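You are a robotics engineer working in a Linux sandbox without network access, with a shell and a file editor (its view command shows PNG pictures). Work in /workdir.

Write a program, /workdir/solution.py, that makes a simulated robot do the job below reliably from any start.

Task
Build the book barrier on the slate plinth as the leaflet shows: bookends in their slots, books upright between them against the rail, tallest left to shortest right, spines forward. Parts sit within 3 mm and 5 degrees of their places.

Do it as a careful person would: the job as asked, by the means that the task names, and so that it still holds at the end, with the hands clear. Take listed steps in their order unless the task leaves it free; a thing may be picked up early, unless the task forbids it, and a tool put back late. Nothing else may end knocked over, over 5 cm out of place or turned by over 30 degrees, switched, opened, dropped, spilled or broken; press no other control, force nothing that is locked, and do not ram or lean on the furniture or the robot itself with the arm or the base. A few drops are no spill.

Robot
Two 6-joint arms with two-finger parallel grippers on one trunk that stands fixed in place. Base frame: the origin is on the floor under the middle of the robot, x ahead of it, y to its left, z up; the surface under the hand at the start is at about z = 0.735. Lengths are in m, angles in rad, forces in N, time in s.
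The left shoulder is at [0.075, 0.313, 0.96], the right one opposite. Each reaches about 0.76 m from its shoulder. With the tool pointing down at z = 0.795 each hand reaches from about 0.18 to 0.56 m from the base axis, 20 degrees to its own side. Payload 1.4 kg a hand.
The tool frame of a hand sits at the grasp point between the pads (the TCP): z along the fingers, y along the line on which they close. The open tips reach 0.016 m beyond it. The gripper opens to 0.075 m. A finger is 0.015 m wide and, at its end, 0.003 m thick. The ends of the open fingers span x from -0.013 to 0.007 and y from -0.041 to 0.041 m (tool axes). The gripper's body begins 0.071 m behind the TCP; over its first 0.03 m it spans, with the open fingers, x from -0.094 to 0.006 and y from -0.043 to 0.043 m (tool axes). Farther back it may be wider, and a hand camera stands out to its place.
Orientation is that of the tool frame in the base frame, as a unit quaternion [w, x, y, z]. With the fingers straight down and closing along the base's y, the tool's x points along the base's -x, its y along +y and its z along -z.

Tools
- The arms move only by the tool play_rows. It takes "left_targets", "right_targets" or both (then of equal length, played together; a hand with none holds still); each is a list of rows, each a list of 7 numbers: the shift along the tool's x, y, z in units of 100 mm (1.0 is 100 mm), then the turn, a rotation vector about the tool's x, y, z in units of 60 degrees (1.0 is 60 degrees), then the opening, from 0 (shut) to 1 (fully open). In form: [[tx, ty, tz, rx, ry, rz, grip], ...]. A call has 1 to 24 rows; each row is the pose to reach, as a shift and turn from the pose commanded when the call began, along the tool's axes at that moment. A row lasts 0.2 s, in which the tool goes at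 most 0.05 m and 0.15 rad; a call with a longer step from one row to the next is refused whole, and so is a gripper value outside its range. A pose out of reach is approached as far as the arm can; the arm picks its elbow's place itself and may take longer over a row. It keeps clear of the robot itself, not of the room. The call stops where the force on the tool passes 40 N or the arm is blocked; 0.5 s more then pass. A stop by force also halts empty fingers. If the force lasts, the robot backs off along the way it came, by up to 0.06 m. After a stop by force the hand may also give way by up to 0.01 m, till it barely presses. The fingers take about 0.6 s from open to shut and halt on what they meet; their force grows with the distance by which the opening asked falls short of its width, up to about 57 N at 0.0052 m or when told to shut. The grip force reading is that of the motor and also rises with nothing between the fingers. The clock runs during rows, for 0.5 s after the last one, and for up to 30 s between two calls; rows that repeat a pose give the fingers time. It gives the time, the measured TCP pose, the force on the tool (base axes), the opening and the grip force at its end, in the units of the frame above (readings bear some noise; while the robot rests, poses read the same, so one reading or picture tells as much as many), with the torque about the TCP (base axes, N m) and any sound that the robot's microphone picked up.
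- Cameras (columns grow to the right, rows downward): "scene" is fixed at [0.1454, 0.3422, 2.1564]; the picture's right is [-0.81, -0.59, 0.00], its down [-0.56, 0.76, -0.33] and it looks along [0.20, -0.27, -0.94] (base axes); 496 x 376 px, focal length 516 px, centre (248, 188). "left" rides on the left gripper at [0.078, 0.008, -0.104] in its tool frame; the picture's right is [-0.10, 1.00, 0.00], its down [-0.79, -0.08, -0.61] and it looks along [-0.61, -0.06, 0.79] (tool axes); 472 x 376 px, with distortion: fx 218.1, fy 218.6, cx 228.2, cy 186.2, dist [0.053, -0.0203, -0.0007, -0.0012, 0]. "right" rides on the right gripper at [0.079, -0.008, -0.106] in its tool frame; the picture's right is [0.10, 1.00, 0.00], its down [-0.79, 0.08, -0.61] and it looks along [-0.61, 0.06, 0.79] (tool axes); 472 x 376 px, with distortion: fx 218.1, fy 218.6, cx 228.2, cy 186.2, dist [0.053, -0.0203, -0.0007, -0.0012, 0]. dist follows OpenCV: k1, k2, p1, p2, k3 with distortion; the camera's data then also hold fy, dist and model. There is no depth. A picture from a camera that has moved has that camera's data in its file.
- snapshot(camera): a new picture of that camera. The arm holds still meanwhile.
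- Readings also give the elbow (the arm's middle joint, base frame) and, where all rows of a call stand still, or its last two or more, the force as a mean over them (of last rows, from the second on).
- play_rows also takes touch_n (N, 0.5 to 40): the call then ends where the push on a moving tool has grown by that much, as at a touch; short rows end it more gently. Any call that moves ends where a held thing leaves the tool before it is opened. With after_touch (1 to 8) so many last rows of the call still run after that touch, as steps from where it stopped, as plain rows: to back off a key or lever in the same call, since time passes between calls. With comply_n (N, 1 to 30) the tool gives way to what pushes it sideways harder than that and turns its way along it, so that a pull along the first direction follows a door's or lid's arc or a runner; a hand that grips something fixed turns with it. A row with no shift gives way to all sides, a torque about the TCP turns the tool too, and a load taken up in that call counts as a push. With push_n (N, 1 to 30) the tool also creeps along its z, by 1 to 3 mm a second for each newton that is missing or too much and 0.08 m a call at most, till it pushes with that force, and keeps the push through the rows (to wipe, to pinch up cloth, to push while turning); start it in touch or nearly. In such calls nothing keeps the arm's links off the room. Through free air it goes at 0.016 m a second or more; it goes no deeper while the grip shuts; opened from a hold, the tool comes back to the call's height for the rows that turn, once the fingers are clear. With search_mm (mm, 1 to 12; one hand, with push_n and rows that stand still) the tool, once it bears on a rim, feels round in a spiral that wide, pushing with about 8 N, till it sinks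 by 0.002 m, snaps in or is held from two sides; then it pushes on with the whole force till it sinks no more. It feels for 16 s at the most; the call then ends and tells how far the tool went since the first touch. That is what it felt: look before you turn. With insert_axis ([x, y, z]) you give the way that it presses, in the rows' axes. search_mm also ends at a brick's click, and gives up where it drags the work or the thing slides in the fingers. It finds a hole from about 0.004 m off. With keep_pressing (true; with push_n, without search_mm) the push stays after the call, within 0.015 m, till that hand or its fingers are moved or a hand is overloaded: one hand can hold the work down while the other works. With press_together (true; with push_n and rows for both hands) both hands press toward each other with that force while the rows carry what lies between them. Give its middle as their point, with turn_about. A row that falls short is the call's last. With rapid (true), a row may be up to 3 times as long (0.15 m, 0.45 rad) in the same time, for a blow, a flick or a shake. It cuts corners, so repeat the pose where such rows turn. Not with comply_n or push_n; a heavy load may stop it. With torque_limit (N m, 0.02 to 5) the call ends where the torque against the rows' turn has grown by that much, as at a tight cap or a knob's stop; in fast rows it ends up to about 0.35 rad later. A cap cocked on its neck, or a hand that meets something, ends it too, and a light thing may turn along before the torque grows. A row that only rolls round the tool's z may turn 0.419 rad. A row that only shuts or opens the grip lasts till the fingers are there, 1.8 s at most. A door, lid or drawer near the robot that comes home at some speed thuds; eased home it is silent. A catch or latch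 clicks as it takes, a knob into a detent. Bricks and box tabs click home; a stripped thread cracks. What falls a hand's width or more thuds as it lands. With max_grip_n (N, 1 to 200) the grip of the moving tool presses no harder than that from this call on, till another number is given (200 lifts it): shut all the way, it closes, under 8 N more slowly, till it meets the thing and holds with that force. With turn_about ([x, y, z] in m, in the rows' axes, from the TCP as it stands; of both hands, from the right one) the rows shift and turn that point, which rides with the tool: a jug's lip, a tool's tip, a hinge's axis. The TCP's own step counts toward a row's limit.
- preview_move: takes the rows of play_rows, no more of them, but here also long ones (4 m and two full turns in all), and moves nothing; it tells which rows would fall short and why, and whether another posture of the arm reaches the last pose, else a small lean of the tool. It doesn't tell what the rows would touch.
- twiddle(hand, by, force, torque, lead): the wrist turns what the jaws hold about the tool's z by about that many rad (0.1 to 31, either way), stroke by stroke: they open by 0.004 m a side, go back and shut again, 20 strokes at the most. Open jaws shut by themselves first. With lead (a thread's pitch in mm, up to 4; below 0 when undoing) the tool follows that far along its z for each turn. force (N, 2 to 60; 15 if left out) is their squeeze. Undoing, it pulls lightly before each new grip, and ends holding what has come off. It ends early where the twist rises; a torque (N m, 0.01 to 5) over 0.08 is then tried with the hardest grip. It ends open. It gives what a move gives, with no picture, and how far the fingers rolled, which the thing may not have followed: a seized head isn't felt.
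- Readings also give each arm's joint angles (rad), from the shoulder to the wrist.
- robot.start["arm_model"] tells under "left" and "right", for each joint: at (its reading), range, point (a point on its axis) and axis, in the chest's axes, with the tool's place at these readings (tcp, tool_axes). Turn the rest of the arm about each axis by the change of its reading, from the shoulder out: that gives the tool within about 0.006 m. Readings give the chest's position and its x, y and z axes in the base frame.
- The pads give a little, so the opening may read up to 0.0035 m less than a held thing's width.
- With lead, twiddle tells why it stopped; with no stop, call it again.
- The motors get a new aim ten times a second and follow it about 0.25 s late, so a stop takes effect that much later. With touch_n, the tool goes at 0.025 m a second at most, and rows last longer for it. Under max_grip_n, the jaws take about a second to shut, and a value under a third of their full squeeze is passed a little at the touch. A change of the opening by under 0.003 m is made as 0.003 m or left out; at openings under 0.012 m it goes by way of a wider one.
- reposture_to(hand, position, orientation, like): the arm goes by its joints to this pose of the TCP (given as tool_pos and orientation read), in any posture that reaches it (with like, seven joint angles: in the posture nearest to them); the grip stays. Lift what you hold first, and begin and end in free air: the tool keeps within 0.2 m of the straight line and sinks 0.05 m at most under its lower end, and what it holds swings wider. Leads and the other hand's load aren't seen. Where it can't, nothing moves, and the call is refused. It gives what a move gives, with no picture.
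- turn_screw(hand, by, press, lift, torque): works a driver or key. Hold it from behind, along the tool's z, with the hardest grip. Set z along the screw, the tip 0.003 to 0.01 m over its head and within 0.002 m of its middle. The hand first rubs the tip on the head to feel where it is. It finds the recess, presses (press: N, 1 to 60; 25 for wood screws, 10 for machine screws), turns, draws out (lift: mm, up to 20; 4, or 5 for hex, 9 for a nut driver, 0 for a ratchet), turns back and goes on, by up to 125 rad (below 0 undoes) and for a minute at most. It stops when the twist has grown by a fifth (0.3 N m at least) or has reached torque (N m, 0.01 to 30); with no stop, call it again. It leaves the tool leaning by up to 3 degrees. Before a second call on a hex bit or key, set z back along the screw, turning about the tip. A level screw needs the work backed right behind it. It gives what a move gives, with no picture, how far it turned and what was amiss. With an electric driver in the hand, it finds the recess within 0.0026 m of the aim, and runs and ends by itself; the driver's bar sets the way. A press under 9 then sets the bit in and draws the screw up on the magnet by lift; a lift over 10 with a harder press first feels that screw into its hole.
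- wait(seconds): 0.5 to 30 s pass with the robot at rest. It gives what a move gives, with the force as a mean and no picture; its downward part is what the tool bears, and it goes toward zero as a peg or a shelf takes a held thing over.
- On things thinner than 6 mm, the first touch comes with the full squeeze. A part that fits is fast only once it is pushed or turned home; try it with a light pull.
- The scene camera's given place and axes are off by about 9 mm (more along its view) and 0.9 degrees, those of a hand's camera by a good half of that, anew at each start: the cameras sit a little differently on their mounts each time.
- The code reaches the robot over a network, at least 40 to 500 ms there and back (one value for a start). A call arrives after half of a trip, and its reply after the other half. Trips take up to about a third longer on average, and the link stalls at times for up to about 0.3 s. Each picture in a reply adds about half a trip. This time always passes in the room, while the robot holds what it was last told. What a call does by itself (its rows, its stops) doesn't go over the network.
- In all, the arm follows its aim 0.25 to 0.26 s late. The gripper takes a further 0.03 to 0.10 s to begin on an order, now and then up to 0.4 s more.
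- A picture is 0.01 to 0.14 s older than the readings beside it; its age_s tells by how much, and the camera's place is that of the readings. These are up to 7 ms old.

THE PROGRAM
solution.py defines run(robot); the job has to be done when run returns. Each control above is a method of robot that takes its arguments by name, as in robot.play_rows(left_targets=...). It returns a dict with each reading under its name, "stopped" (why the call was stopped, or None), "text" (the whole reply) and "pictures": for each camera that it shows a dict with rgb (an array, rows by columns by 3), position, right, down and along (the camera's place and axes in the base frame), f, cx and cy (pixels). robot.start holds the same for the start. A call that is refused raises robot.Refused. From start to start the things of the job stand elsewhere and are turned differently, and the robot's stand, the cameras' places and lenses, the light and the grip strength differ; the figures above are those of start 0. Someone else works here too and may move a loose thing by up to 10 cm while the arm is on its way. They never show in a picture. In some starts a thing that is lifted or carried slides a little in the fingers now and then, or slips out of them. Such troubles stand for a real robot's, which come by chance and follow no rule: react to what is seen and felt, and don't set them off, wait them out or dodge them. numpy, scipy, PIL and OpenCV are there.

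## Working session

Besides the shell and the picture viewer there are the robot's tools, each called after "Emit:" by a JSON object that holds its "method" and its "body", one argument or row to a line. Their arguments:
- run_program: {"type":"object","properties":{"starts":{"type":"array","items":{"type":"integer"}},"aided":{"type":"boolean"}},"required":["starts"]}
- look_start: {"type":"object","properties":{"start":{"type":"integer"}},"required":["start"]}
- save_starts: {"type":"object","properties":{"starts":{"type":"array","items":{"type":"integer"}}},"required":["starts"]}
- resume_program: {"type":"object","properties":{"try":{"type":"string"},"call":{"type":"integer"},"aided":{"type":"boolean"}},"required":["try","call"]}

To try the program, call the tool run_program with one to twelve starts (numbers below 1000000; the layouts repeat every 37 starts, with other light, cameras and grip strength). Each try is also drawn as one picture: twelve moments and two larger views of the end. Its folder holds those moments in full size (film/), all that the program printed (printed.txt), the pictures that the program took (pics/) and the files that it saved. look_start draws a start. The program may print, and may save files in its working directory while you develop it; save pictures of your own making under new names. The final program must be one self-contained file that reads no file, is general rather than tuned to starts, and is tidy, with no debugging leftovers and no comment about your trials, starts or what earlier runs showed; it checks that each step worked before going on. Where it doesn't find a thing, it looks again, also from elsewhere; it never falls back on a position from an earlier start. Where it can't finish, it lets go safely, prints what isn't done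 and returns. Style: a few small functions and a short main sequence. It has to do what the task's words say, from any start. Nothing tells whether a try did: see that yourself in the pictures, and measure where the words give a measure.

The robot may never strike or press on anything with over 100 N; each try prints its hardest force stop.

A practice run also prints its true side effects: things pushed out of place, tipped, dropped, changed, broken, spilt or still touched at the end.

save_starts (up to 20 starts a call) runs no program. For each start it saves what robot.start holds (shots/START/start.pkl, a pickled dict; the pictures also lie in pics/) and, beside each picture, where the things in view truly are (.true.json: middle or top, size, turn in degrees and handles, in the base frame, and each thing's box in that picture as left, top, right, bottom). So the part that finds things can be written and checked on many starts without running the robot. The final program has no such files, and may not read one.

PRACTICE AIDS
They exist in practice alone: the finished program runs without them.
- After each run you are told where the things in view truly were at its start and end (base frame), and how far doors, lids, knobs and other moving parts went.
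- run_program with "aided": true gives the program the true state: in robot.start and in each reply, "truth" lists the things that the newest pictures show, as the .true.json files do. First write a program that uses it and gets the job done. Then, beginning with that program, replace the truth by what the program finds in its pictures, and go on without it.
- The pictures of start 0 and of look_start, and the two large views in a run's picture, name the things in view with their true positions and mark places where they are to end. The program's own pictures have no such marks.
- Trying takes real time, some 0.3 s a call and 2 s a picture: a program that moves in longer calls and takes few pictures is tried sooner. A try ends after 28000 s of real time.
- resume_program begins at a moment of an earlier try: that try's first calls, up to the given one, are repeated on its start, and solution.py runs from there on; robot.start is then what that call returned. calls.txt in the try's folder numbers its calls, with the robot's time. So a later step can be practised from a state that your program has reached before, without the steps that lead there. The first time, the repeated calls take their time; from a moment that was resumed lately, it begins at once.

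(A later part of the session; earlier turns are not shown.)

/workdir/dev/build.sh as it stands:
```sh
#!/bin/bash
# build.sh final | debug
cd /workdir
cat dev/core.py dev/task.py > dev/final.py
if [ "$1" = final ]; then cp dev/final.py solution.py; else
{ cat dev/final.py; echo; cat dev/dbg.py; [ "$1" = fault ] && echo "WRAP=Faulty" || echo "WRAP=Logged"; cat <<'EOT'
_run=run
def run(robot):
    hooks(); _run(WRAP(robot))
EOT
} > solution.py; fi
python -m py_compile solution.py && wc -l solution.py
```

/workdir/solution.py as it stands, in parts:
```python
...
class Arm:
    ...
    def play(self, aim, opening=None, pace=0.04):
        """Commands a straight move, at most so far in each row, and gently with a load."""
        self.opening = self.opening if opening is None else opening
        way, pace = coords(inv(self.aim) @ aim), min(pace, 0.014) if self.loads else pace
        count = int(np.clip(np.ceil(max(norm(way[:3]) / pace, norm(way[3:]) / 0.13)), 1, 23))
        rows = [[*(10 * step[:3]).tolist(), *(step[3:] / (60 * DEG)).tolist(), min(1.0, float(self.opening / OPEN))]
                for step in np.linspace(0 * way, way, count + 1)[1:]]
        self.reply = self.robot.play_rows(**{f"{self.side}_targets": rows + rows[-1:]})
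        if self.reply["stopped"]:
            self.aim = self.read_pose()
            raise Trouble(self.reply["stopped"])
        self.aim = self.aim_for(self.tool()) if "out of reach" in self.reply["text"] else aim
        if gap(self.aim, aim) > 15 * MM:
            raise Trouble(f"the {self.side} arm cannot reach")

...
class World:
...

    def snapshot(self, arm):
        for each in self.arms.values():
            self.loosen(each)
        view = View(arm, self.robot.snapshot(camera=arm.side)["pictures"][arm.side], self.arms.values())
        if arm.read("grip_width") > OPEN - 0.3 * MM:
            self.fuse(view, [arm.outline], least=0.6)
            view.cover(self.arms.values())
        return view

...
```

View /workdir/view/final_check.png

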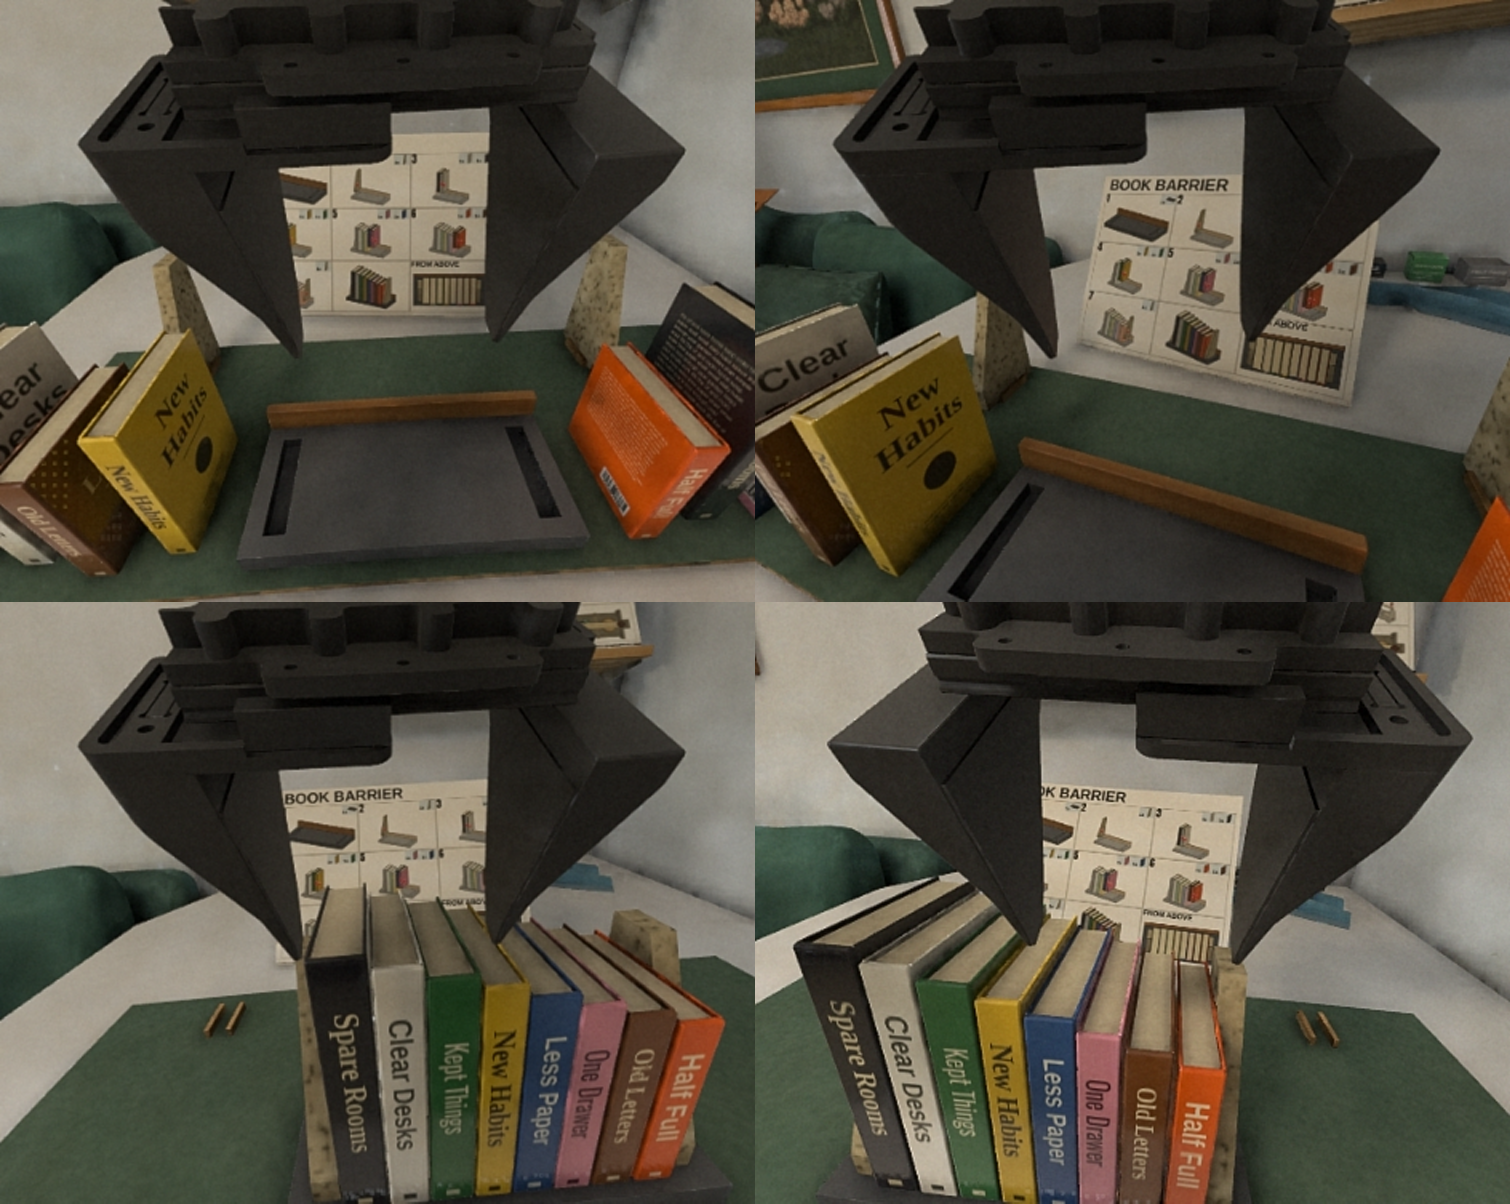

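Emit:
{"method": "run_program", "body": {
  "starts": [312,413,514,615,716,817,918,1019,1120,1221,1322,1423]
}}

```text
start 312: the program ran to its end; ended at 808 s after 625 calls; force stops 0; side effects: none; picture: runs/045_start312/film.png
truly, at the start (base frame, m): granite bookend middle [0.65, 0.284, 0.826], turned -90.0 degrees; granite bookend middle [0.65, -0.256, 0.826], turned -90.0 degrees; black pocket book middle [0.487, -0.249, 0.837], turned -90.0 degrees; white pocket book middle [0.487, 0.338, 0.833], turned -90.0 degrees; green pocket book middle [0.487, -0.371, 0.829], turned -90.0 degrees; yellow pocket book middle [0.487, 0.216, 0.825], turned -90.0 degrees; blue pocket book middle [0.475, 0.399, 0.821], turned -90.0 degrees; pink pocket book middle [0.475, -0.31, 0.817], turned -90.0 degrees; brown pocket book middle [0.475, 0.277, 0.813], turned -90.0 degrees; orange pocket book middle [0.475, -0.188, 0.809], turned -90.0 degrees; brown shipping box back bottom flap middle [0.411, -0.291, 0.612], turned to 0.0 degrees (shut 90.0, open 0.0)
truly, at the end (base frame, m): granite bookend middle [0.475, 0.134, 0.837], turned -90.0 degrees; granite bookend middle [0.475, -0.105, 0.837], turned -90.0 degrees; black pocket book middle [0.478, 0.109, 0.861], turned -90.0 degrees; white pocket book middle [0.478, 0.079, 0.857], turned -90.0 degrees; green pocket book middle [0.478, 0.052, 0.853], turned -90.0 degrees; yellow pocket book middle [0.478, 0.025, 0.849], turned -90.0 degrees; blue pocket book middle [0.478, -0.003, 0.845], turned -90.0 degrees; pink pocket book middle [0.478, -0.029, 0.841], turned -90.0 degrees; brown pocket book middle [0.478, -0.056, 0.837], turned -90.0 degrees; orange pocket book middle [0.478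, -0.084, 0.833], turned -90.0 degrees
truly, parts that move: brown shipping box back bottom flap turns from 90 (shut) to 0 (open) degrees: 0 at the start, 0 to 0 on the way, 0 at the end; brown shipping box left bottom flap turns from 90 (shut) to 0 (open) degrees: 0 at the start, 0 to 0 on the way, 0 at the end; brown shipping box front bottom flap turns from 90 (shut) to 0 (open) degrees: 0 at the start, 0 to 0 on the way, 0 at the end
Starting over with the orange: the orange book is not at the rail.
Starting over with the orange: the orange book is not at the rail.
Starting over with the orange: the orange book is not at the rail.
The barrier stands; all parts are in place.

start 413: the program ran to its end; ended at 862 s after 505 calls; force stops 0; side effects: none; picture: runs/045_start413/film.png
truly, at the start (base frame, m): granite bookend middle [0.6, 0.334, 0.826], turned -90.0 degrees; granite bookend middle [0.6, -0.206, 0.826], turned -90.0 degrees; black pocket book middle [0.437, -0.199, 0.837], turned -90.0 degrees; white pocket book middle [0.437, 0.388, 0.833], turned -90.0 degrees; green pocket book middle [0.437, -0.321, 0.829], turned -90.0 degrees; yellow pocket book middle [0.437, 0.266, 0.825], turned -90.0 degrees; blue pocket book middle [0.425, 0.449, 0.821], turned -90.0 degrees; pink pocket book middle [0.425, -0.26, 0.817], turned -90.0 degrees; brown pocket book middle [0.425, 0.327, 0.813], turned -90.0 degrees; orange pocket book middle [0.425, -0.138, 0.809], turned -90.0 degrees
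truly, at the end (base frame, m): granite bookend middle [0.425, 0.184, 0.837], turned -90.0 degrees; granite bookend middle [0.425, -0.055, 0.837], turned -90.0 degrees; black pocket book middle [0.428, 0.158, 0.861], turned -90.0 degrees; white pocket book middle [0.428, 0.128, 0.857], turned -90.0 degrees; green pocket book middle [0.428, 0.1, 0.853], turned -90.0 degrees; yellow pocket book middle [0.428, 0.073, 0.849], turned -90.0 degrees; blue pocket book middle [0.428, 0.047, 0.845], turned -90.0 degrees; pink pocket book middle [0.428, 0.021, 0.841], turned -90.0 degrees; brown pocket book middle [0.428, -0.006, 0.837], turned -90.0 degrees; orange pocket book middle [0.428, -0.033, 0.833], turned -90.0 degrees; slate plinth middle [0.43, 0.064, 0.77], turned -90.0 degrees
truly, parts that move: brown shipping box left bottom flap turns from 90 (shut) to 0 (open) degrees: 0 at the start, 0 to 0 on the way, 0 at the end; brown shipping box front bottom flap turns from 90 (shut) to 0 (open) degrees: 0 at the start, 0 to 0 on the way, 0 at the end
Starting over with the pink: stopped in row 12 (right hand): the held thing left the tool; the commanded pose is now the measured one.
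The barrier stands; all parts are in place.

start 514: the program ran to its end; ended at 835 s after 474 calls; force stops 0; side effects: none; picture: runs/045_start514/film.png
truly, at the start (base frame, m): granite bookend middle [0.6, 0.334, 0.826], turned -90.0 degrees; granite bookend middle [0.6, -0.206, 0.826], turned -90.0 degrees; black pocket book middle [0.437, -0.199, 0.837], turned -90.0 degrees; white pocket book middle [0.437, 0.388, 0.833], turned -90.0 degrees; green pocket book middle [0.437, -0.321, 0.829], turned -90.0 degrees; yellow pocket book middle [0.437, 0.266, 0.825], turned -90.0 degrees; blue pocket book middle [0.425, 0.449, 0.821], turned -90.0 degrees; pink pocket book middle [0.425, -0.26, 0.817], turned -90.0 degrees; brown pocket book middle [0.425, 0.327, 0.813], turned -90.0 degrees; orange pocket book middle [0.425, -0.138, 0.809], turned -90.0 degrees; brown shipping box back bottom flap middle [0.361, -0.241, 0.612], turned to 0.0 degrees (shut 90.0, open 0.0)
truly, at the end (base frame, m): granite bookend middle [0.425, 0.183, 0.837], turned -90.0 degrees; granite bookend middle [0.425, -0.055, 0.837], turned -90.0 degrees; black pocket book middle [0.428, 0.157, 0.861], turned -90.0 degrees; white pocket book middle [0.428, 0.129, 0.857], turned -90.0 degrees; green pocket book middle [0.428, 0.101, 0.853], turned -90.0 degrees; yellow pocket book middle [0.428, 0.073, 0.849], turned -90.0 degrees; blue pocket book middle [0.428, 0.047, 0.845], turned -90.0 degrees; pink pocket book middle [0.428, 0.021, 0.841], turned -90.0 degrees; brown pocket book middle [0.428, -0.006, 0.837], turned -90.0 degrees; orange pocket book middle [0.428, -0.032, 0.833], turned -90.0 degrees; slate plinth middle [0.43, 0.064, 0.77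], turned -90.0 degrees
truly, parts that move: brown shipping box back bottom flap turns from 90 (shut) to 0 (open) degrees: 0 at the start, 0 to 0 on the way, 0 at the end; brown shipping box left bottom flap turns from 90 (shut) to 0 (open) degrees: 0 at the start, 0 to 0 on the way, 0 at the end; brown shipping box front bottom flap turns from 90 (shut) to 0 (open) degrees: 0 at the start, 0 to 0 on the way, 0 at the end
The barrier stands; all parts are in place.

start 615: the program ran to its end; ended at 950 s after 566 calls; force stops 0; side effects: none; picture: runs/045_start615/film.png
truly, at the start (base frame, m): granite bookend middle [0.6, 0.334, 0.826], turned -90.0 degrees; granite bookend middle [0.6, -0.206, 0.826], turned -90.0 degrees; black pocket book middle [0.437, -0.199, 0.837], turned -90.0 degrees; white pocket book middle [0.437, 0.388, 0.833], turned -90.0 degrees; green pocket book middle [0.437, -0.321, 0.829], turned -90.0 degrees; yellow pocket book middle [0.437, 0.266, 0.825], turned -90.0 degrees; blue pocket book middle [0.425, 0.449, 0.821], turned -90.0 degrees; pink pocket book middle [0.425, -0.26, 0.817], turned -90.0 degrees; brown pocket book middle [0.425, 0.327, 0.813], turned -90.0 degrees; orange pocket book middle [0.425, -0.138, 0.809], turned -90.0 degrees
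truly, at the end (base frame, m): granite bookend middle [0.426, 0.184, 0.837], turned -90.0 degrees; granite bookend middle [0.425, -0.056, 0.837], turned -90.0 degrees; black pocket book middle [0.428, 0.158, 0.861], turned -90.0 degrees; white pocket book middle [0.428, 0.128, 0.857], turned -90.0 degrees; green pocket book middle [0.428, 0.101, 0.853], turned -90.0 degrees; yellow pocket book middle [0.428, 0.074, 0.849], turned -90.0 degrees; blue pocket book middle [0.428, 0.047, 0.845], turned -90.0 degrees; pink pocket book middle [0.428, 0.021, 0.841], turned -90.0 degrees; brown pocket book middle [0.428, -0.005, 0.837], turned -90.0 degrees; orange pocket book middle [0.428, -0.033, 0.833], turned -90.0 degrees; slate plinth middle [0.43, 0.064, 0.77], turned -90.0 degrees
truly, parts that move: brown shipping box left bottom flap turns from 90 (shut) to 0 (open) degrees: 0 at the start, 0 to 0 on the way, 0 at the end; brown shipping box front bottom flap turns from 90 (shut) to 0 (open) degrees: 0 at the start, 0 to 0 on the way, 0 at the end
Starting over with the brown: stopped in row 5 (left hand): the held thing left the tool; the commanded pose is now the measured one.
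Starting over with the orange: the orange has slipped in the fingers.
The barrier stands; all parts are in place.

start 716: the program ran to its end; ended at 875 s after 536 calls; force stops 0; side effects: none; picture: runs/045_start716/film.png
truly, at the start (base frame, m): granite bookend middle [0.65, 0.284, 0.826], turned -90.0 degrees; granite bookend middle [0.65, -0.256, 0.826], turned -90.0 degrees; black pocket book middle [0.487, -0.249, 0.837], turned -90.0 degrees; white pocket book middle [0.487, 0.338, 0.833], turned -90.0 degrees; green pocket book middle [0.487, -0.371, 0.829], turned -90.0 degrees; yellow pocket book middle [0.487, 0.216, 0.825], turned -90.0 degrees; blue pocket book middle [0.475, 0.399, 0.821], turned -90.0 degrees; pink pocket book middle [0.475, -0.31, 0.817], turned -90.0 degrees; brown pocket book middle [0.475, 0.277, 0.813], turned -90.0 degrees; orange pocket book middle [0.475, -0.188, 0.809], turned -90.0 degrees; brown shipping box back bottom flap middle [0.411, -0.291, 0.612], turned to 0.0 degrees (shut 90.0, open 0.0)
truly, at the end (base frame, m): granite bookend middle [0.476, 0.133, 0.837], turned -90.0 degrees; granite bookend middle [0.475, -0.105, 0.837], turned -90.0 degrees; black pocket book middle [0.478, 0.108, 0.861], turned -90.0 degrees; white pocket book middle [0.478, 0.08, 0.857], turned -90.0 degrees; green pocket book middle [0.478, 0.052, 0.853], turned -90.0 degrees; yellow pocket book middle [0.478, 0.024, 0.849], turned -90.0 degrees; blue pocket book middle [0.478, -0.003, 0.845], turned -90.0 degrees; pink pocket book middle [0.478, -0.028, 0.841], turned -90.0 degrees; brown pocket book middle [0.478, -0.055, 0.837], turned -90.0 degrees; orange pocket book middle [0.478, -0.082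, 0.833], turned -90.0 degrees
truly, parts that move: brown shipping box back bottom flap turns from 90 (shut) to 0 (open) degrees: 0 at the start, 0 to 0 on the way, 0 at the end; brown shipping box left bottom flap turns from 90 (shut) to 0 (open) degrees: 0 at the start, 0 to 0 on the way, 0 at the end; brown shipping box front bottom flap turns from 90 (shut) to 0 (open) degrees: 0 at the start, 0 to 0 on the way, 0 at the end
The barrier stands; all parts are in place.

start 817: the program ran to its end; ended at 908 s after 574 calls; force stops 0; side effects: none; picture: runs/045_start817/film.png
truly, at the start (base frame, m): granite bookend middle [0.6, 0.334, 0.826], turned -90.0 degrees; granite bookend middle [0.6, -0.206, 0.826], turned -90.0 degrees; black pocket book middle [0.437, -0.199, 0.837], turned -90.0 degrees; white pocket book middle [0.437, 0.388, 0.833], turned -90.0 degrees; green pocket book middle [0.437, -0.321, 0.829], turned -90.0 degrees; yellow pocket book middle [0.437, 0.266, 0.825], turned -90.0 degrees; blue pocket book middle [0.425, 0.449, 0.821], turned -90.0 degrees; pink pocket book middle [0.425, -0.26, 0.817], turned -90.0 degrees; brown pocket book middle [0.425, 0.327, 0.813], turned -90.0 degrees; orange pocket book middle [0.425, -0.138, 0.809], turned -90.0 degrees; brown shipping box back bottom flap middle [0.361, -0.241, 0.612], turned to 0.0 degrees (shut 90.0, open 0.0)
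truly, at the end (base frame, m): granite bookend middle [0.425, 0.184, 0.837], turned -90.0 degrees; granite bookend middle [0.425, -0.055, 0.837], turned -90.0 degrees; black pocket book middle [0.428, 0.158, 0.861], turned -90.0 degrees; white pocket book middle [0.428, 0.129, 0.857], turned -90.0 degrees; green pocket book middle [0.428, 0.102, 0.853], turned -90.0 degrees; yellow pocket book middle [0.428, 0.074, 0.849], turned -90.0 degrees; blue pocket book middle [0.428, 0.046, 0.845], turned -90.0 degrees; pink pocket book middle [0.428, 0.019, 0.841], turned -90.0 degrees; brown pocket book middle [0.428, -0.006, 0.837], turned -90.0 degrees; orange pocket book middle [0.428, -0.033, 0.833], turned -90.0 degrees; slate plinth middle [0.43, 0.064, 0.77], turned -90.0 degrees; brown shipping box back bottom flap middle [0.361, -0.241, 0.612], turned to 0.0 degrees (shut 90.0, open 0.0)
truly, parts that move: brown shipping box back bottom flap turns from 90 (shut) to 0 (open) degrees: 0 at the start, 0 to 0 on the way, 0 at the end; brown shipping box left bottom flap turns from 90 (shut) to 0 (open) degrees: 0 at the start, 0 to 0 on the way, 0 at the end; brown shipping box front bottom flap turns from 90 (shut) to 0 (open) degrees: 0 at the start, 0 to 0 on the way, 0 at the end
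The barrier stands; all parts are in place.

start 918: the program ran to its end; ended at 626 s after 465 calls; force stops 0; side effects: none; picture: runs/045_start918/film.png
truly, at the start (base frame, m): granite bookend middle [0.6, 0.334, 0.826], turned -90.0 degrees; granite bookend middle [0.6, -0.206, 0.826], turned -90.0 degrees; black pocket book middle [0.437, -0.199, 0.837], turned -90.0 degrees; white pocket book middle [0.437, 0.388, 0.833], turned -90.0 degrees; green pocket book middle [0.437, -0.321, 0.829], turned -90.0 degrees; yellow pocket book middle [0.437, 0.266, 0.825], turned -90.0 degrees; blue pocket book middle [0.425, 0.449, 0.821], turned -90.0 degrees; pink pocket book middle [0.425, -0.26, 0.817], turned -90.0 degrees; brown pocket book middle [0.425, 0.327, 0.813], turned -90.0 degrees; orange pocket book middle [0.425, -0.138, 0.809], turned -90.0 degrees; label feeder middle [0.458, 0.41, 0.646], turned 0.0 degrees; brown shipping box back bottom flap middle [0.361, -0.241, 0.612], turned to 0.0 degrees (shut 90.0, open 0.0)
truly, at the end (base frame, m): granite bookend middle [0.425, 0.184, 0.837], turned -90.0 degrees; granite bookend middle [0.425, -0.055, 0.837], turned -90.0 degrees; black pocket book middle [0.428, 0.157, 0.861], turned -90.0 degrees; white pocket book middle [0.428, 0.129, 0.857], turned -90.0 degrees; green pocket book middle [0.428, 0.101, 0.853], turned -90.0 degrees; yellow pocket book middle [0.428, 0.073, 0.849], turned -90.0 degrees; blue pocket book middle [0.428, 0.046, 0.845], turned -90.0 degrees; pink pocket book middle [0.428, 0.021, 0.841], turned -90.0 degrees; brown pocket book middle [0.428, -0.005, 0.837], turned -90.0 degrees; orange pocket book middle [0.428, -0.032, 0.833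], turned -90.0 degrees; label feeder middle [0.458, 0.41, 0.646], turned 0.0 degrees; slate plinth middle [0.43, 0.064, 0.77], turned -90.0 degrees
truly, parts that move: brown shipping box back bottom flap turns from 90 (shut) to 0 (open) degrees: 0 at the start, 0 to 0 on the way, 0 at the end; brown shipping box left bottom flap turns from 90 (shut) to 0 (open) degrees: 0 at the start, 0 to 0 on the way, 0 at the end; brown shipping box front bottom flap turns from 90 (shut) to 0 (open) degrees: 0 at the start, 0 to 0 on the way, 0 at the end
The barrier stands; all parts are in place.

start 1019: the program ran to its end; ended at 882 s after 583 calls; force stops 0; side effects: none; picture: runs/045_start1019/film.png
truly, at the start (base frame, m): granite bookend middle [0.6, 0.334, 0.826], turned -90.0 degrees; granite bookend middle [0.6, -0.206, 0.826], turned -90.0 degrees; black pocket book middle [0.437, -0.199, 0.837], turned -90.0 degrees; white pocket book middle [0.437, 0.388, 0.833], turned -90.0 degrees; green pocket book middle [0.437, -0.321, 0.829], turned -90.0 degrees; yellow pocket book middle [0.437, 0.266, 0.825], turned -90.0 degrees; blue pocket book middle [0.425, 0.449, 0.821], turned -90.0 degrees; pink pocket book middle [0.425, -0.26, 0.817], turned -90.0 degrees; brown pocket book middle [0.425, 0.327, 0.813], turned -90.0 degrees; orange pocket book middle [0.425, -0.138, 0.809], turned -90.0 degrees; brown shipping box back bottom flap middle [0.361, -0.241, 0.612], turned to 0.0 degrees (shut 90.0, open 0.0)
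truly, at the end (base frame, m): granite bookend middle [0.425, 0.183, 0.837], turned -90.0 degrees; granite bookend middle [0.425, -0.055, 0.837], turned -90.0 degrees; black pocket book middle [0.428, 0.158, 0.861], turned -90.0 degrees; white pocket book middle [0.428, 0.128, 0.857], turned -90.0 degrees; green pocket book middle [0.428, 0.101, 0.853], turned -90.0 degrees; yellow pocket book middle [0.428, 0.073, 0.849], turned -90.0 degrees; blue pocket book middle [0.428, 0.047, 0.845], turned -90.0 degrees; pink pocket book middle [0.428, 0.021, 0.841], turned -90.0 degrees; brown pocket book middle [0.428, -0.007, 0.837], turned -90.0 degrees; orange pocket book middle [0.428, -0.033, 0.833], turned -90.0 degrees; slate plinth middle [0.43, 0.064, 0.77], turned -90.0 degrees
truly, parts that move: brown shipping box back bottom flap turns from 90 (shut) to 0 (open) degrees: 0 at the start, 0 to 0 on the way, 0 at the end; brown shipping box left bottom flap turns from 90 (shut) to 0 (open) degrees: 0 at the start, 0 to 0 on the way, 0 at the end; brown shipping box front bottom flap turns from 90 (shut) to 0 (open) degrees: 0 at the start, 0 to 0 on the way, 0 at the end
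The barrier stands; all parts are in place.

start 1120: the program ran to its end; ended at 853 s after 499 calls; force stops 0; side effects: none; picture: runs/045_start1120/film.png
truly, at the start (base frame, m): granite bookend middle [0.6, 0.284, 0.826], turned -90.0 degrees; granite bookend middle [0.6, -0.256, 0.826], turned -90.0 degrees; black pocket book middle [0.437, -0.249, 0.837], turned -90.0 degrees; white pocket book middle [0.437, 0.338, 0.833], turned -90.0 degrees; green pocket book middle [0.437, -0.371, 0.829], turned -90.0 degrees; yellow pocket book middle [0.437, 0.216, 0.825], turned -90.0 degrees; blue pocket book middle [0.425, 0.399, 0.821], turned -90.0 degrees; pink pocket book middle [0.425, -0.31, 0.817], turned -90.0 degrees; brown pocket book middle [0.425, 0.277, 0.813], turned -90.0 degrees; orange pocket book middle [0.425, -0.188, 0.809], turned -90.0 degrees
truly, at the end (base frame, m): granite bookend middle [0.425, 0.134, 0.837], turned -90.0 degrees; granite bookend middle [0.425, -0.105, 0.837], turned -90.0 degrees; black pocket book middle [0.428, 0.107, 0.861], turned -90.0 degrees; white pocket book middle [0.428, 0.078, 0.857], turned -90.0 degrees; green pocket book middle [0.428, 0.051, 0.853], turned -90.0 degrees; yellow pocket book middle [0.428, 0.024, 0.849], turned -90.0 degrees; blue pocket book middle [0.428, -0.003, 0.845], turned -90.0 degrees; pink pocket book middle [0.428, -0.029, 0.841], turned -90.0 degrees; brown pocket book middle [0.428, -0.055, 0.837], turned -90.0 degrees; orange pocket book middle [0.428, -0.083, 0.833], turned -90.0 degrees
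truly, parts that move: brown shipping box left bottom flap turns from 90 (shut) to 0 (open) degrees: 0 at the start, 0 to 0 on the way, 0 at the end
The barrier stands; all parts are in place.

start 1221: the program ran to its end; ended at 873 s after 584 calls; force stops 0; side effects: none; picture: runs/045_start1221/film.png
truly, at the start (base frame, m): granite bookend middle [0.6, 0.284, 0.826], turned -90.0 degrees; granite bookend middle [0.6, -0.256, 0.826], turned -90.0 degrees; black pocket book middle [0.437, -0.249, 0.837], turned -90.0 degrees; white pocket book middle [0.437, 0.338, 0.833], turned -90.0 degrees; green pocket book middle [0.437, -0.371, 0.829], turned -90.0 degrees; yellow pocket book middle [0.437, 0.216, 0.825], turned -90.0 degrees; blue pocket book middle [0.425, 0.399, 0.821], turned -90.0 degrees; pink pocket book middle [0.425, -0.31, 0.817], turned -90.0 degrees; brown pocket book middle [0.425, 0.277, 0.813], turned -90.0 degrees; orange pocket book middle [0.425, -0.188, 0.809], turned -90.0 degrees; brown shipping box back bottom flap middle [0.361, -0.291, 0.612], turned to 0.0 degrees (shut 90.0, open 0.0)
truly, at the end (base frame, m): granite bookend middle [0.425, 0.134, 0.837], turned -90.0 degrees; granite bookend middle [0.425, -0.105, 0.837], turned -90.0 degrees; black pocket book middle [0.428, 0.109, 0.861], turned -90.0 degrees; white pocket book middle [0.428, 0.079, 0.857], turned -90.0 degrees; green pocket book middle [0.428, 0.052, 0.853], turned -90.0 degrees; yellow pocket book middle [0.428, 0.025, 0.849], turned -90.0 degrees; blue pocket book middle [0.428, -0.002, 0.845], turned -90.0 degrees; pink pocket book middle [0.428, -0.028, 0.841], turned -90.0 degrees; brown pocket book middle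 [0.428, -0.057, 0.837], turned -90.0 degrees; orange pocket book middle [0.428, -0.083, 0.833], turned -90.0 degrees; brown shipping box back bottom flap middle [0.361, -0.291, 0.612], turned to 0.0 degrees (shut 90.0, open 0.0)
truly, parts that move: brown shipping box back bottom flap turns from 90 (shut) to 0 (open) degrees: 0 at the start, 0 to 0 on the way, 0 at the end; brown shipping box left bottom flap turns from 90 (shut) to 0 (open) degrees: 0 at the start, 0 to 0 on the way, 0 at the end; brown shipping box front bottom flap turns from 90 (shut) to 0 (open) degrees: 0 at the start, 0 to 0 on the way, 0 at the end
The barrier stands; all parts are in place.

start 1322: the program ran to its end; ended at 870 s after 669 calls; force stops 0; side effects: none; picture: runs/045_start1322/film.png
truly, at the start (base frame, m): granite bookend middle [0.65, 0.334, 0.826], turned -90.0 degrees; granite bookend middle [0.65, -0.206, 0.826], turned -90.0 degrees; black pocket book middle [0.487, -0.199, 0.837], turned -90.0 degrees; white pocket book middle [0.487, 0.388, 0.833], turned -90.0 degrees; green pocket book middle [0.487, -0.321, 0.829], turned -90.0 degrees; yellow pocket book middle [0.487, 0.266, 0.825], turned -90.0 degrees; blue pocket book middle [0.475, 0.449, 0.821], turned -90.0 degrees; pink pocket book middle [0.475, -0.26, 0.817], turned -90.0 degrees; brown pocket book middle [0.475, 0.327, 0.813], turned -90.0 degrees; orange pocket book middle [0.475, -0.138, 0.809], turned -90.0 degrees; brown shipping box back bottom flap middle [0.411, -0.241, 0.612], turned to 0.0 degrees (shut 90.0, open 0.0)
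truly, at the end (base frame, m): granite bookend middle [0.475, 0.184, 0.837], turned -90.0 degrees; granite bookend middle [0.475, -0.056, 0.837], turned -90.0 degrees; black pocket book middle [0.478, 0.158, 0.861], turned -90.0 degrees; white pocket book middle [0.478, 0.129, 0.857], turned -90.0 degrees; green pocket book middle [0.478, 0.101, 0.853], turned -90.0 degrees; yellow pocket book middle [0.478, 0.075, 0.849], turned -90.0 degrees; blue pocket book middle [0.478, 0.047, 0.845], turned -90.0 degrees; pink pocket book middle [0.478, 0.022, 0.841], turned -90.0 degrees; brown pocket book middle [0.478, -0.005, 0.837], turned -90.0 degrees; orange pocket book middle [0.478, -0.034, 0.833], turned -90.0 degrees; slate plinth middle [0.48, 0.064, 0.77], turned -90.0 degrees
truly, parts that move: brown shipping box back bottom flap turns from 90 (shut) to 0 (open) degrees: 0 at the start, 0 to 0 on the way, 0 at the end; brown shipping box left bottom flap turns from 90 (shut) to 0 (open) degrees: 0 at the start, 0 to 0 on the way, 0 at the end; brown shipping box front bottom flap turns from 90 (shut) to 0 (open) degrees: 0 at the start, 0 to 0 on the way, 0 at the end
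The barrier stands; all parts are in place.

start 1423: the program ran to its end; ended at 956 s after 646 calls; force stops 0; side effects: none; picture: runs/045_start1423/film.png
truly, at the start (base frame, m): granite bookend middle [0.6, 0.334, 0.826], turned -90.0 degrees; granite bookend middle [0.6, -0.206, 0.826], turned -90.0 degrees; black pocket book middle [0.437, -0.199, 0.837], turned -90.0 degrees; white pocket book middle [0.437, 0.388, 0.833], turned -90.0 degrees; green pocket book middle [0.437, -0.321, 0.829], turned -90.0 degrees; yellow pocket book middle [0.437, 0.266, 0.825], turned -90.0 degrees; blue pocket book middle [0.425, 0.449, 0.821], turned -90.0 degrees; pink pocket book middle [0.425, -0.26, 0.817], turned -90.0 degrees; brown pocket book middle [0.425, 0.327, 0.813], turned -90.0 degrees; orange pocket book middle [0.425, -0.138, 0.809], turned -90.0 degrees; slate plinth middle [0.43, 0.064, 0.77], turned -90.0 degrees; green project board middle [0.505, 0.064, 0.745], turned -90.0 degrees
truly, at the end (base frame, m): granite bookend middle [0.425, 0.183, 0.837], turned -90.0 degrees; granite bookend middle [0.425, -0.055, 0.837], turned -90.0 degrees; black pocket book middle [0.428, 0.159, 0.861], turned -90.0 degrees; white pocket book middle [0.428, 0.129, 0.857], turned -90.0 degrees; green pocket book middle [0.428, 0.102, 0.853], turned -90.0 degrees; yellow pocket book middle [0.428, 0.074, 0.849], turned -90.0 degrees; blue pocket book middle [0.428, 0.046, 0.845], turned -90.0 degrees; pink pocket book middle [0.428, 0.021, 0.841], turned -90.0 degrees; brown pocket book middle [0.428, -0.005, 0.837], turned -90.0 degrees; orange pocket book middle [0.428, -0.033, 0.833], turned -90.0 degrees; slate plinth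 middle [0.43, 0.064, 0.77], turned -90.0 degrees
Starting over with the pink: the pink has slipped in the fingers.
The barrier stands; all parts are in place.
```

```bash
cd /workdir && cmp solution.py dev/solution_044.py && dev/build.sh debug
```

```text
1386 solution.py
```

Emit:
{"method": "run_program", "body": {
  "starts": [312,201,203],
  "aided": true
}}

```text
start 312: the program ran to its end; ended at 788 s after 605 calls; force stops 0; side effects: none; picture: runs/046_start312/film.png
truly, at the start (base frame, m): granite bookend middle [0.65, 0.284, 0.826], turned -90.0 degrees; granite bookend middle [0.65, -0.256, 0.826], turned -90.0 degrees; black pocket book middle [0.487, -0.249, 0.837], turned -90.0 degrees; white pocket book middle [0.487, 0.338, 0.833], turned -90.0 degrees; green pocket book middle [0.487, -0.371, 0.829], turned -90.0 degrees; yellow pocket book middle [0.487, 0.216, 0.825], turned -90.0 degrees; blue pocket book middle [0.475, 0.399, 0.821], turned -90.0 degrees; pink pocket book middle [0.475, -0.31, 0.817], turned -90.0 degrees; brown pocket book middle [0.475, 0.277, 0.813], turned -90.0 degrees; orange pocket book middle [0.475, -0.188, 0.809], turned -90.0 degrees; brown shipping box back bottom flap middle [0.411, -0.291, 0.612], turned to 0.0 degrees (shut 90.0, open 0.0)
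truly, at the end (base frame, m): granite bookend middle [0.475, 0.134, 0.837], turned -90.0 degrees; granite bookend middle [0.475, -0.105, 0.837], turned -90.0 degrees; black pocket book middle [0.478, 0.109, 0.861], turned -90.0 degrees; white pocket book middle [0.478, 0.078, 0.857], turned -90.0 degrees; green pocket book middle [0.478, 0.051, 0.853], turned -90.0 degrees; yellow pocket book middle [0.478, 0.024, 0.849], turned -90.0 degrees; blue pocket book middle [0.478, -0.003, 0.845], turned -90.0 degrees; pink pocket book middle [0.478, -0.028, 0.841], turned -90.0 degrees; brown pocket book middle [0.478, -0.055, 0.837], turned -90.0 degrees; orange pocket book middle [0.478, -0.083, 0.833], turned -90.0 degrees
truly, parts that move: brown shipping box back bottom flap turns from 90 (shut) to 0 (open) degrees: 0 at the start, 0 to 0 on the way, 0 at the end; brown shipping box left bottom flap turns from 90 (shut) to 0 (open) degrees: 0 at the start, 0 to 0 on the way, 0 at the end; brown shipping box front bottom flap turns from 90 (shut) to 0 (open) degrees: 0 at the start, 0 to 0 on the way, 0 at the end
The barrier stands; all parts are in place.

start 201: the program ran to its end; ended at 740 s after 514 calls; force stops 0; side effects: none; picture: runs/046_start201/film.png
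truly, at the start (base frame, m): granite bookend middle [0.65, 0.284, 0.826], turned -90.0 degrees; granite bookend middle [0.65, -0.256, 0.826], turned -90.0 degrees; black pocket book middle [0.487, -0.249, 0.837], turned -90.0 degrees; white pocket book middle [0.487, 0.338, 0.833], turned -90.0 degrees; green pocket book middle [0.487, -0.371, 0.829], turned -90.0 degrees; yellow pocket book middle [0.487, 0.216, 0.825], turned -90.0 degrees; blue pocket book middle [0.475, 0.399, 0.821], turned -90.0 degrees; pink pocket book middle [0.475, -0.31, 0.817], turned -90.0 degrees; brown pocket book middle [0.475, 0.277, 0.813], turned -90.0 degrees; orange pocket book middle [0.475, -0.188, 0.809], turned -90.0 degrees
truly, at the end (base frame, m): granite bookend middle [0.475, 0.134, 0.837], turned -90.0 degrees; granite bookend middle [0.476, -0.106, 0.837], turned -90.0 degrees; black pocket book middle [0.478, 0.108, 0.861], turned -90.0 degrees; white pocket book middle [0.478, 0.078, 0.857], turned -90.0 degrees; green pocket book middle [0.478, 0.05, 0.853], turned -90.0 degrees; yellow pocket book middle [0.478, 0.024, 0.849], turned -90.0 degrees; blue pocket book middle [0.478, -0.004, 0.845], turned -90.0 degrees; pink pocket book middle [0.478, -0.029, 0.841], turned -90.0 degrees; brown pocket book middle [0.478, -0.055, 0.837], turned -90.0 degrees; orange pocket book middle [0.478, -0.083, 0.833], turned -90.0 degrees
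truly, parts that move: brown shipping box left bottom flap turns from 90 (shut) to 0 (open) degrees: 0 at the start, 0 to 0 on the way, 0 at the end; brown shipping box front bottom flap turns from 90 (shut) to 0 (open) degrees: 0 at the start, 0 to 0 on the way, 0 at the end; brown shipping box back bottom flap turns from 90 (shut) to 0 (open) degrees: 0 at the start, 0 to 0 on the way, 0 at the end
The barrier stands; all parts are in place.

start 203: the program ran to its end; ended at 778 s after 558 calls; force stops 0; side effects: none; picture: runs/046_start203/film.png
truly, at the start (base frame, m): granite bookend middle [0.6, 0.334, 0.826], turned -90.0 degrees; granite bookend middle [0.6, -0.206, 0.826], turned -90.0 degrees; black pocket book middle [0.437, -0.199, 0.837], turned -90.0 degrees; white pocket book middle [0.437, 0.388, 0.833], turned -90.0 degrees; green pocket book middle [0.437, -0.321, 0.829], turned -90.0 degrees; yellow pocket book middle [0.437, 0.266, 0.825], turned -90.0 degrees; blue pocket book middle [0.425, 0.449, 0.821], turned -90.0 degrees; pink pocket book middle [0.425, -0.26, 0.817], turned -90.0 degrees; brown pocket book middle [0.425, 0.327, 0.813], turned -90.0 degrees; orange pocket book middle [0.425, -0.138, 0.809], turned -90.0 degrees; label feeder middle [0.458, 0.41, 0.646], turned 0.0 degrees
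truly, at the end (base frame, m): granite bookend middle [0.425, 0.184, 0.837], turned -90.0 degrees; granite bookend middle [0.425, -0.055, 0.837], turned -90.0 degrees; black pocket book middle [0.428, 0.158, 0.861], turned -90.0 degrees; white pocket book middle [0.428, 0.129, 0.857], turned -90.0 degrees; green pocket book middle [0.428, 0.102, 0.853], turned -90.0 degrees; yellow pocket book middle [0.428, 0.075, 0.849], turned -90.0 degrees; blue pocket book middle [0.428, 0.047, 0.845], turned -90.0 degrees; pink pocket book middle [0.428, 0.019, 0.841], turned -90.0 degrees; brown pocket book middle [0.428, -0.007, 0.837], turned -90.0 degrees; orange pocket book middle [0.428, -0.033, 0.833], turned -90.0 degrees; label feeder middle [0.458, 0.41, 0.646], turned 0.0 degrees; slate plinth middle [0.43, 0.064, 0.77], turned -90.0 degrees; old mobile phone middle [0.376, 0.209, 0.619], turned 0.0 degrees
truly, parts that move: brown shipping box left bottom flap turns from 90 (shut) to 0 (open) degrees: 0 at the start, 0 to 0 on the way, 0 at the end; brown shipping box front bottom flap turns from 90 (shut) to 0 (open) degrees: 0 at the start, 0 to 0 on the way, 0 at the end
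The barrier stands; all parts are in place.
```

```bash
cd /workdir && cp dev/solution_044.py solution.py && head -3 runs/045_start312/calls.txt | cut -c1-200; wc -l runs/045_start312/calls.txt; sed -n '470,600p' runs/045_start312/calls.txt | cut -c1-60 | tr '\n' ';' | sed 's/play_rows/p/g; s/snapshot/SNAP/g' | cut -c1-3500; echo; ls runs/045_start312/pics/*.png | tail -62 | xargs -n1 basename | tr '\n' ' '; grep -h -B6 "^== done" runs/046*/notes.txt runs/041*/notes.txt | grep "^      off" | grep -v bookend | awk '{gsub(/\[/,""); print $3}' | sort -n | tr '\n' ' '
```

```text
1 1.1 s play_rows
2 3.1 s play_rows
3 4.2 s play_rows
625 runs/045_start312/calls.txt
470 612.1 s p;471 613.5 s p;472 614.6 s p;473 614.7 s SNAP;474 616.5 s p;475 617.7 s p;476 618.6 s p;477 618.7 s SNAP;478 620.1 s p;479 621.7 s p;480 622.6 s p;481 622.7 s SNAP;482 624.4 s p;483 624.4 s SNAP;484 626.4 s p;485 627.5 s p;486 627.6 s SNAP;487 629.7 s p;488 629.8 s SNAP;489 631.6 s p;490 632.9 s p;491 634.1 s p;492 634.1 s SNAP;493 636.2 s p;494 637.4 s p;495 638.3 s p;496 638.4 s SNAP;497 639.9 s p;498 641.4 s p;499 642.6 s p;500 642.6 s SNAP;501 644.1 s p;502 645.1 s p;503 647.5 s p;504 648.6 s p;505 648.6 s SNAP;506 650.5 s p;507 653.7 s p;508 655.7 s p;509 655.8 s SNAP;510 657.9 s p;511 658.0 s SNAP;512 660.0 s p;513 661.1 s p;514 661.2 s SNAP;515 663.4 s p;516 663.4 s SNAP;517 665.1 s p;518 665.2 s SNAP;519 667.0 s p;520 667.0 s SNAP;521 668.8 s p;522 668.9 s SNAP;523 671.7 s p;524 671.7 s SNAP;525 673.8 s p;526 675.1 s p;527 676.3 s p;528 676.3 s SNAP;529 678.4 s p;530 679.7 s p;531 679.8 s SNAP;532 681.5 s p;533 682.4 s p;534 683.8 s p;535 685.0 s p;536 685.0 s SNAP;537 686.7 s p;538 687.6 s p;539 690.2 s p;540 691.4 s p;541 691.4 s SNAP;542 693.4 s p;543 696.0 s p;544 698.6 s p;545 698.7 s SNAP;546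 701.0 s p;547 702.0 s p;548 702.0 s SNAP;549 703.7 s p;550 705.7 s p;551 706.9 s p;552 706.9 s SNAP;553 709.0 s p;554 711.5 s p;555 714.2 s p;556 714.3 s SNAP;557 716.8 s p;558 717.8 s p;559 717.8 s SNAP;560 719.6 s p;561 721.6 s p;562 722.8 s p;563 722.8 s SNAP;564 724.9 s p;565 727.5 s p;566 730.2 s p;567 730.2 s SNAP;568 732.6 s p;569 733.6 s p;570 733.7 s SNAP;571 735.4 s p;572 736.3 s p;573 738.3 s p;574 739.4 s p;575 739.5 s SNAP;576 741.4 s p;577 744.0 s p;578 746.4 s p;579 746.5 s SNAP;580 748.4 s p;581 748.4 s SNAP;582 751.0 s p;583 751.9 s p;584 752.9 s p;585 752.9 s SNAP;586 754.8 s p;587 755.8 s p;588 756.7 s p;589 757.9 s p;590 757.9 s SNAP;591 760.4 s p;592 760.5 s SNAP;593 761.9 s p;594 761.9 s SNAP;595 765.7 s p;596 765.8 s SNAP;597 767.4 s p;598 767.4 s SNAP;599 770.0 s p;600 770.0 s SNAP;

472_left.png 474_left.png 476_left.png 479_left.png 481_left.png 483_left.png 485_left.png 489_left.png 493_left.png 497_left.png 501_left.png 503_left.png 507_left.png 509_left.png 513_left.png 517_left.png 521_left.png 525_left.png 527_left.png 530_left.png 532_left.png 536_left.png 541_left.png 545_left.png 550_left.png 554_right.png 556_right.png 559_right.png 561_right.png 563_right.png 565_right.png 567_right.png 570_right.png 574_right.png 577_right.png 582_right.png 587_right.png 591_right.png 594_right.png 598_right.png 603_right.png 606_right.png 610_right.png 614_right.png 617_right.png 622_right.png 627_right.png 629_right.png 633_right.png 638_right.png 640_right.png 642_right.png 644_right.png 646_right.png 648_right.png 650_right.png 652_right.png 657_right.png 662_right.png 667_right.png 670_left.png 673_right.png -0.7 -0.6 -0.6 -0.6 -0.5 -0.5 -0.4 -0.4 -0.4 -0.4 -0.4 -0.3 -0.3 -0.3 -0.2 -0.2 -0.2 -0.2 -0.2 -0.2 -0.2 -0.2 -0.2 -0.2 -0.2 -0.1 -0.1 -0.1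 -0.1 -0.1 -0.1 -0.1 -0.1 -0.1 -0.1 -0.1 -0.1 -0.1 -0.1 -0.1 -0.1 -0.1 -0. -0. -0. -0. -0. -0. -0. -0. -0. -0. -0. -0. -0. -0. -0. -0. 0. 0. 0. 0. 0. 0. 0. 0. 0. 0. 0. 0. 0.1 0.1 0.1 0.1 0.1 0.1 0.1 0.1 0.1 0.1 0.1 0.1 0.1 0.1 0.1 0.1 0.1 0.1 0.1 0.1 0.2 0.2 0.2 0.2 0.2 0.2 0.2 0.2 0.2 0.2 0.2 0.2 0.2 0.2 0.2 0.3 0.3 0.3 0.3 0.3 0.3 0.3 0.3 0.3 0.3 0.4 0.4 0.4 0.4 0.4 
```

```bash
cd /workdir && python - <<'EOF'
import cv2,numpy as np
ims=[]
for n in (582,587,591,598,603,610,614,622):
    im=cv2.imread(f'/workdir/runs/045_start312/pics/{n}_right.png')[::-1,::-1]
    im=(255*(im/255.)**0.7).astype(np.uint8)[100:376,110:390]
    im=cv2.resize(im,None,fx=1.5,fy=1.5,interpolation=cv2.INTER_CUBIC); cv2.putText(im,str(n),(5,20),0,0.7,(0,255,255),2); ims.append(im)
cv2.imwrite('/workdir/view/o312.png',np.vstack([np.hstack(ims[:4]),np.hstack(ims[4:])]))
EOF
```

```text
(no output)
```

View /workdir/view/o312.png

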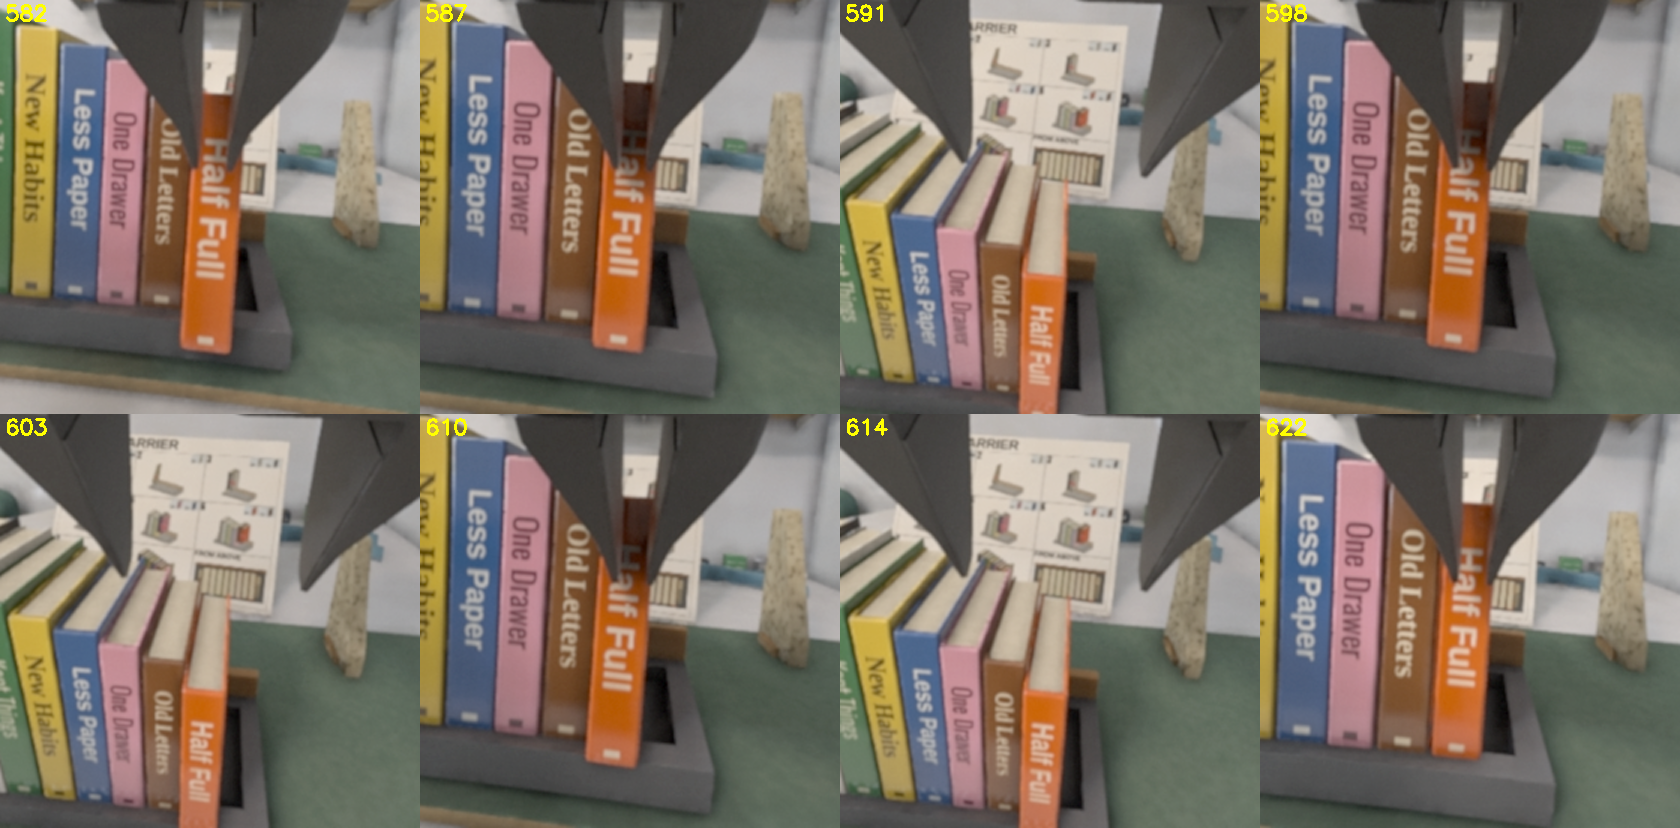

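```bash
cd /workdir && grep -l "not at the rail" runs/*/printed.txt | tr '\n' ' '; echo; for f in $(grep -l "not at the rail" runs/*/notes.txt); do echo $f; grep -B9 "PRINT.*not at the rail" $f | grep -E "^#[0-9]+ [lr] at|est|PRINT" | cut -c1-150 | head -12; done | head -70
```

```text
runs/037_start93/printed.txt runs/044_start201/printed.txt runs/045_start312/printed.txt 
runs/037_start93/notes.txt
      green: est [-30.3  36.8 109. ] rot [ 0.   0.  -0.2]  true [-31.  37. 109.] yaw 0.0 tilt 0  diff [ 0.7 -0.2  0. ]
#245 r at [361.9  51.2 879.2] err [-1.3  2.1  3.2] [ 0.2 -0.2  0.2] F [0.5 1.7 0.8] g 0.0117
#246 r at [364.1  49.1 877.3] err [0.9 0.  1.3] [ 0.3 -0.1 -0.1] F [ 0.1 -0.1  0.5] g 0.0117
#247 r at [399.5  50.8 877.1] err [-3.   1.7  1.1] [-0.2  0.5  0.2] F [-2.3  1.8  0.3] g 0.0117
#248 r at [388.4  48.2 878.8] err [ 1.9 -0.8 -1.2] [-0.2  0.3  0.1] F [ 0.6  0.1 -0.7] g 0.0117
      green: est [ -3.2  36.9 109. ] rot [ 0.  0. -0.]  true [ -2.  37. 109.] yaw 0.0 tilt 0  diff [-1.2 -0.1  0. ]
PRINT Starting over with the green: the green book is not at the rail.
```

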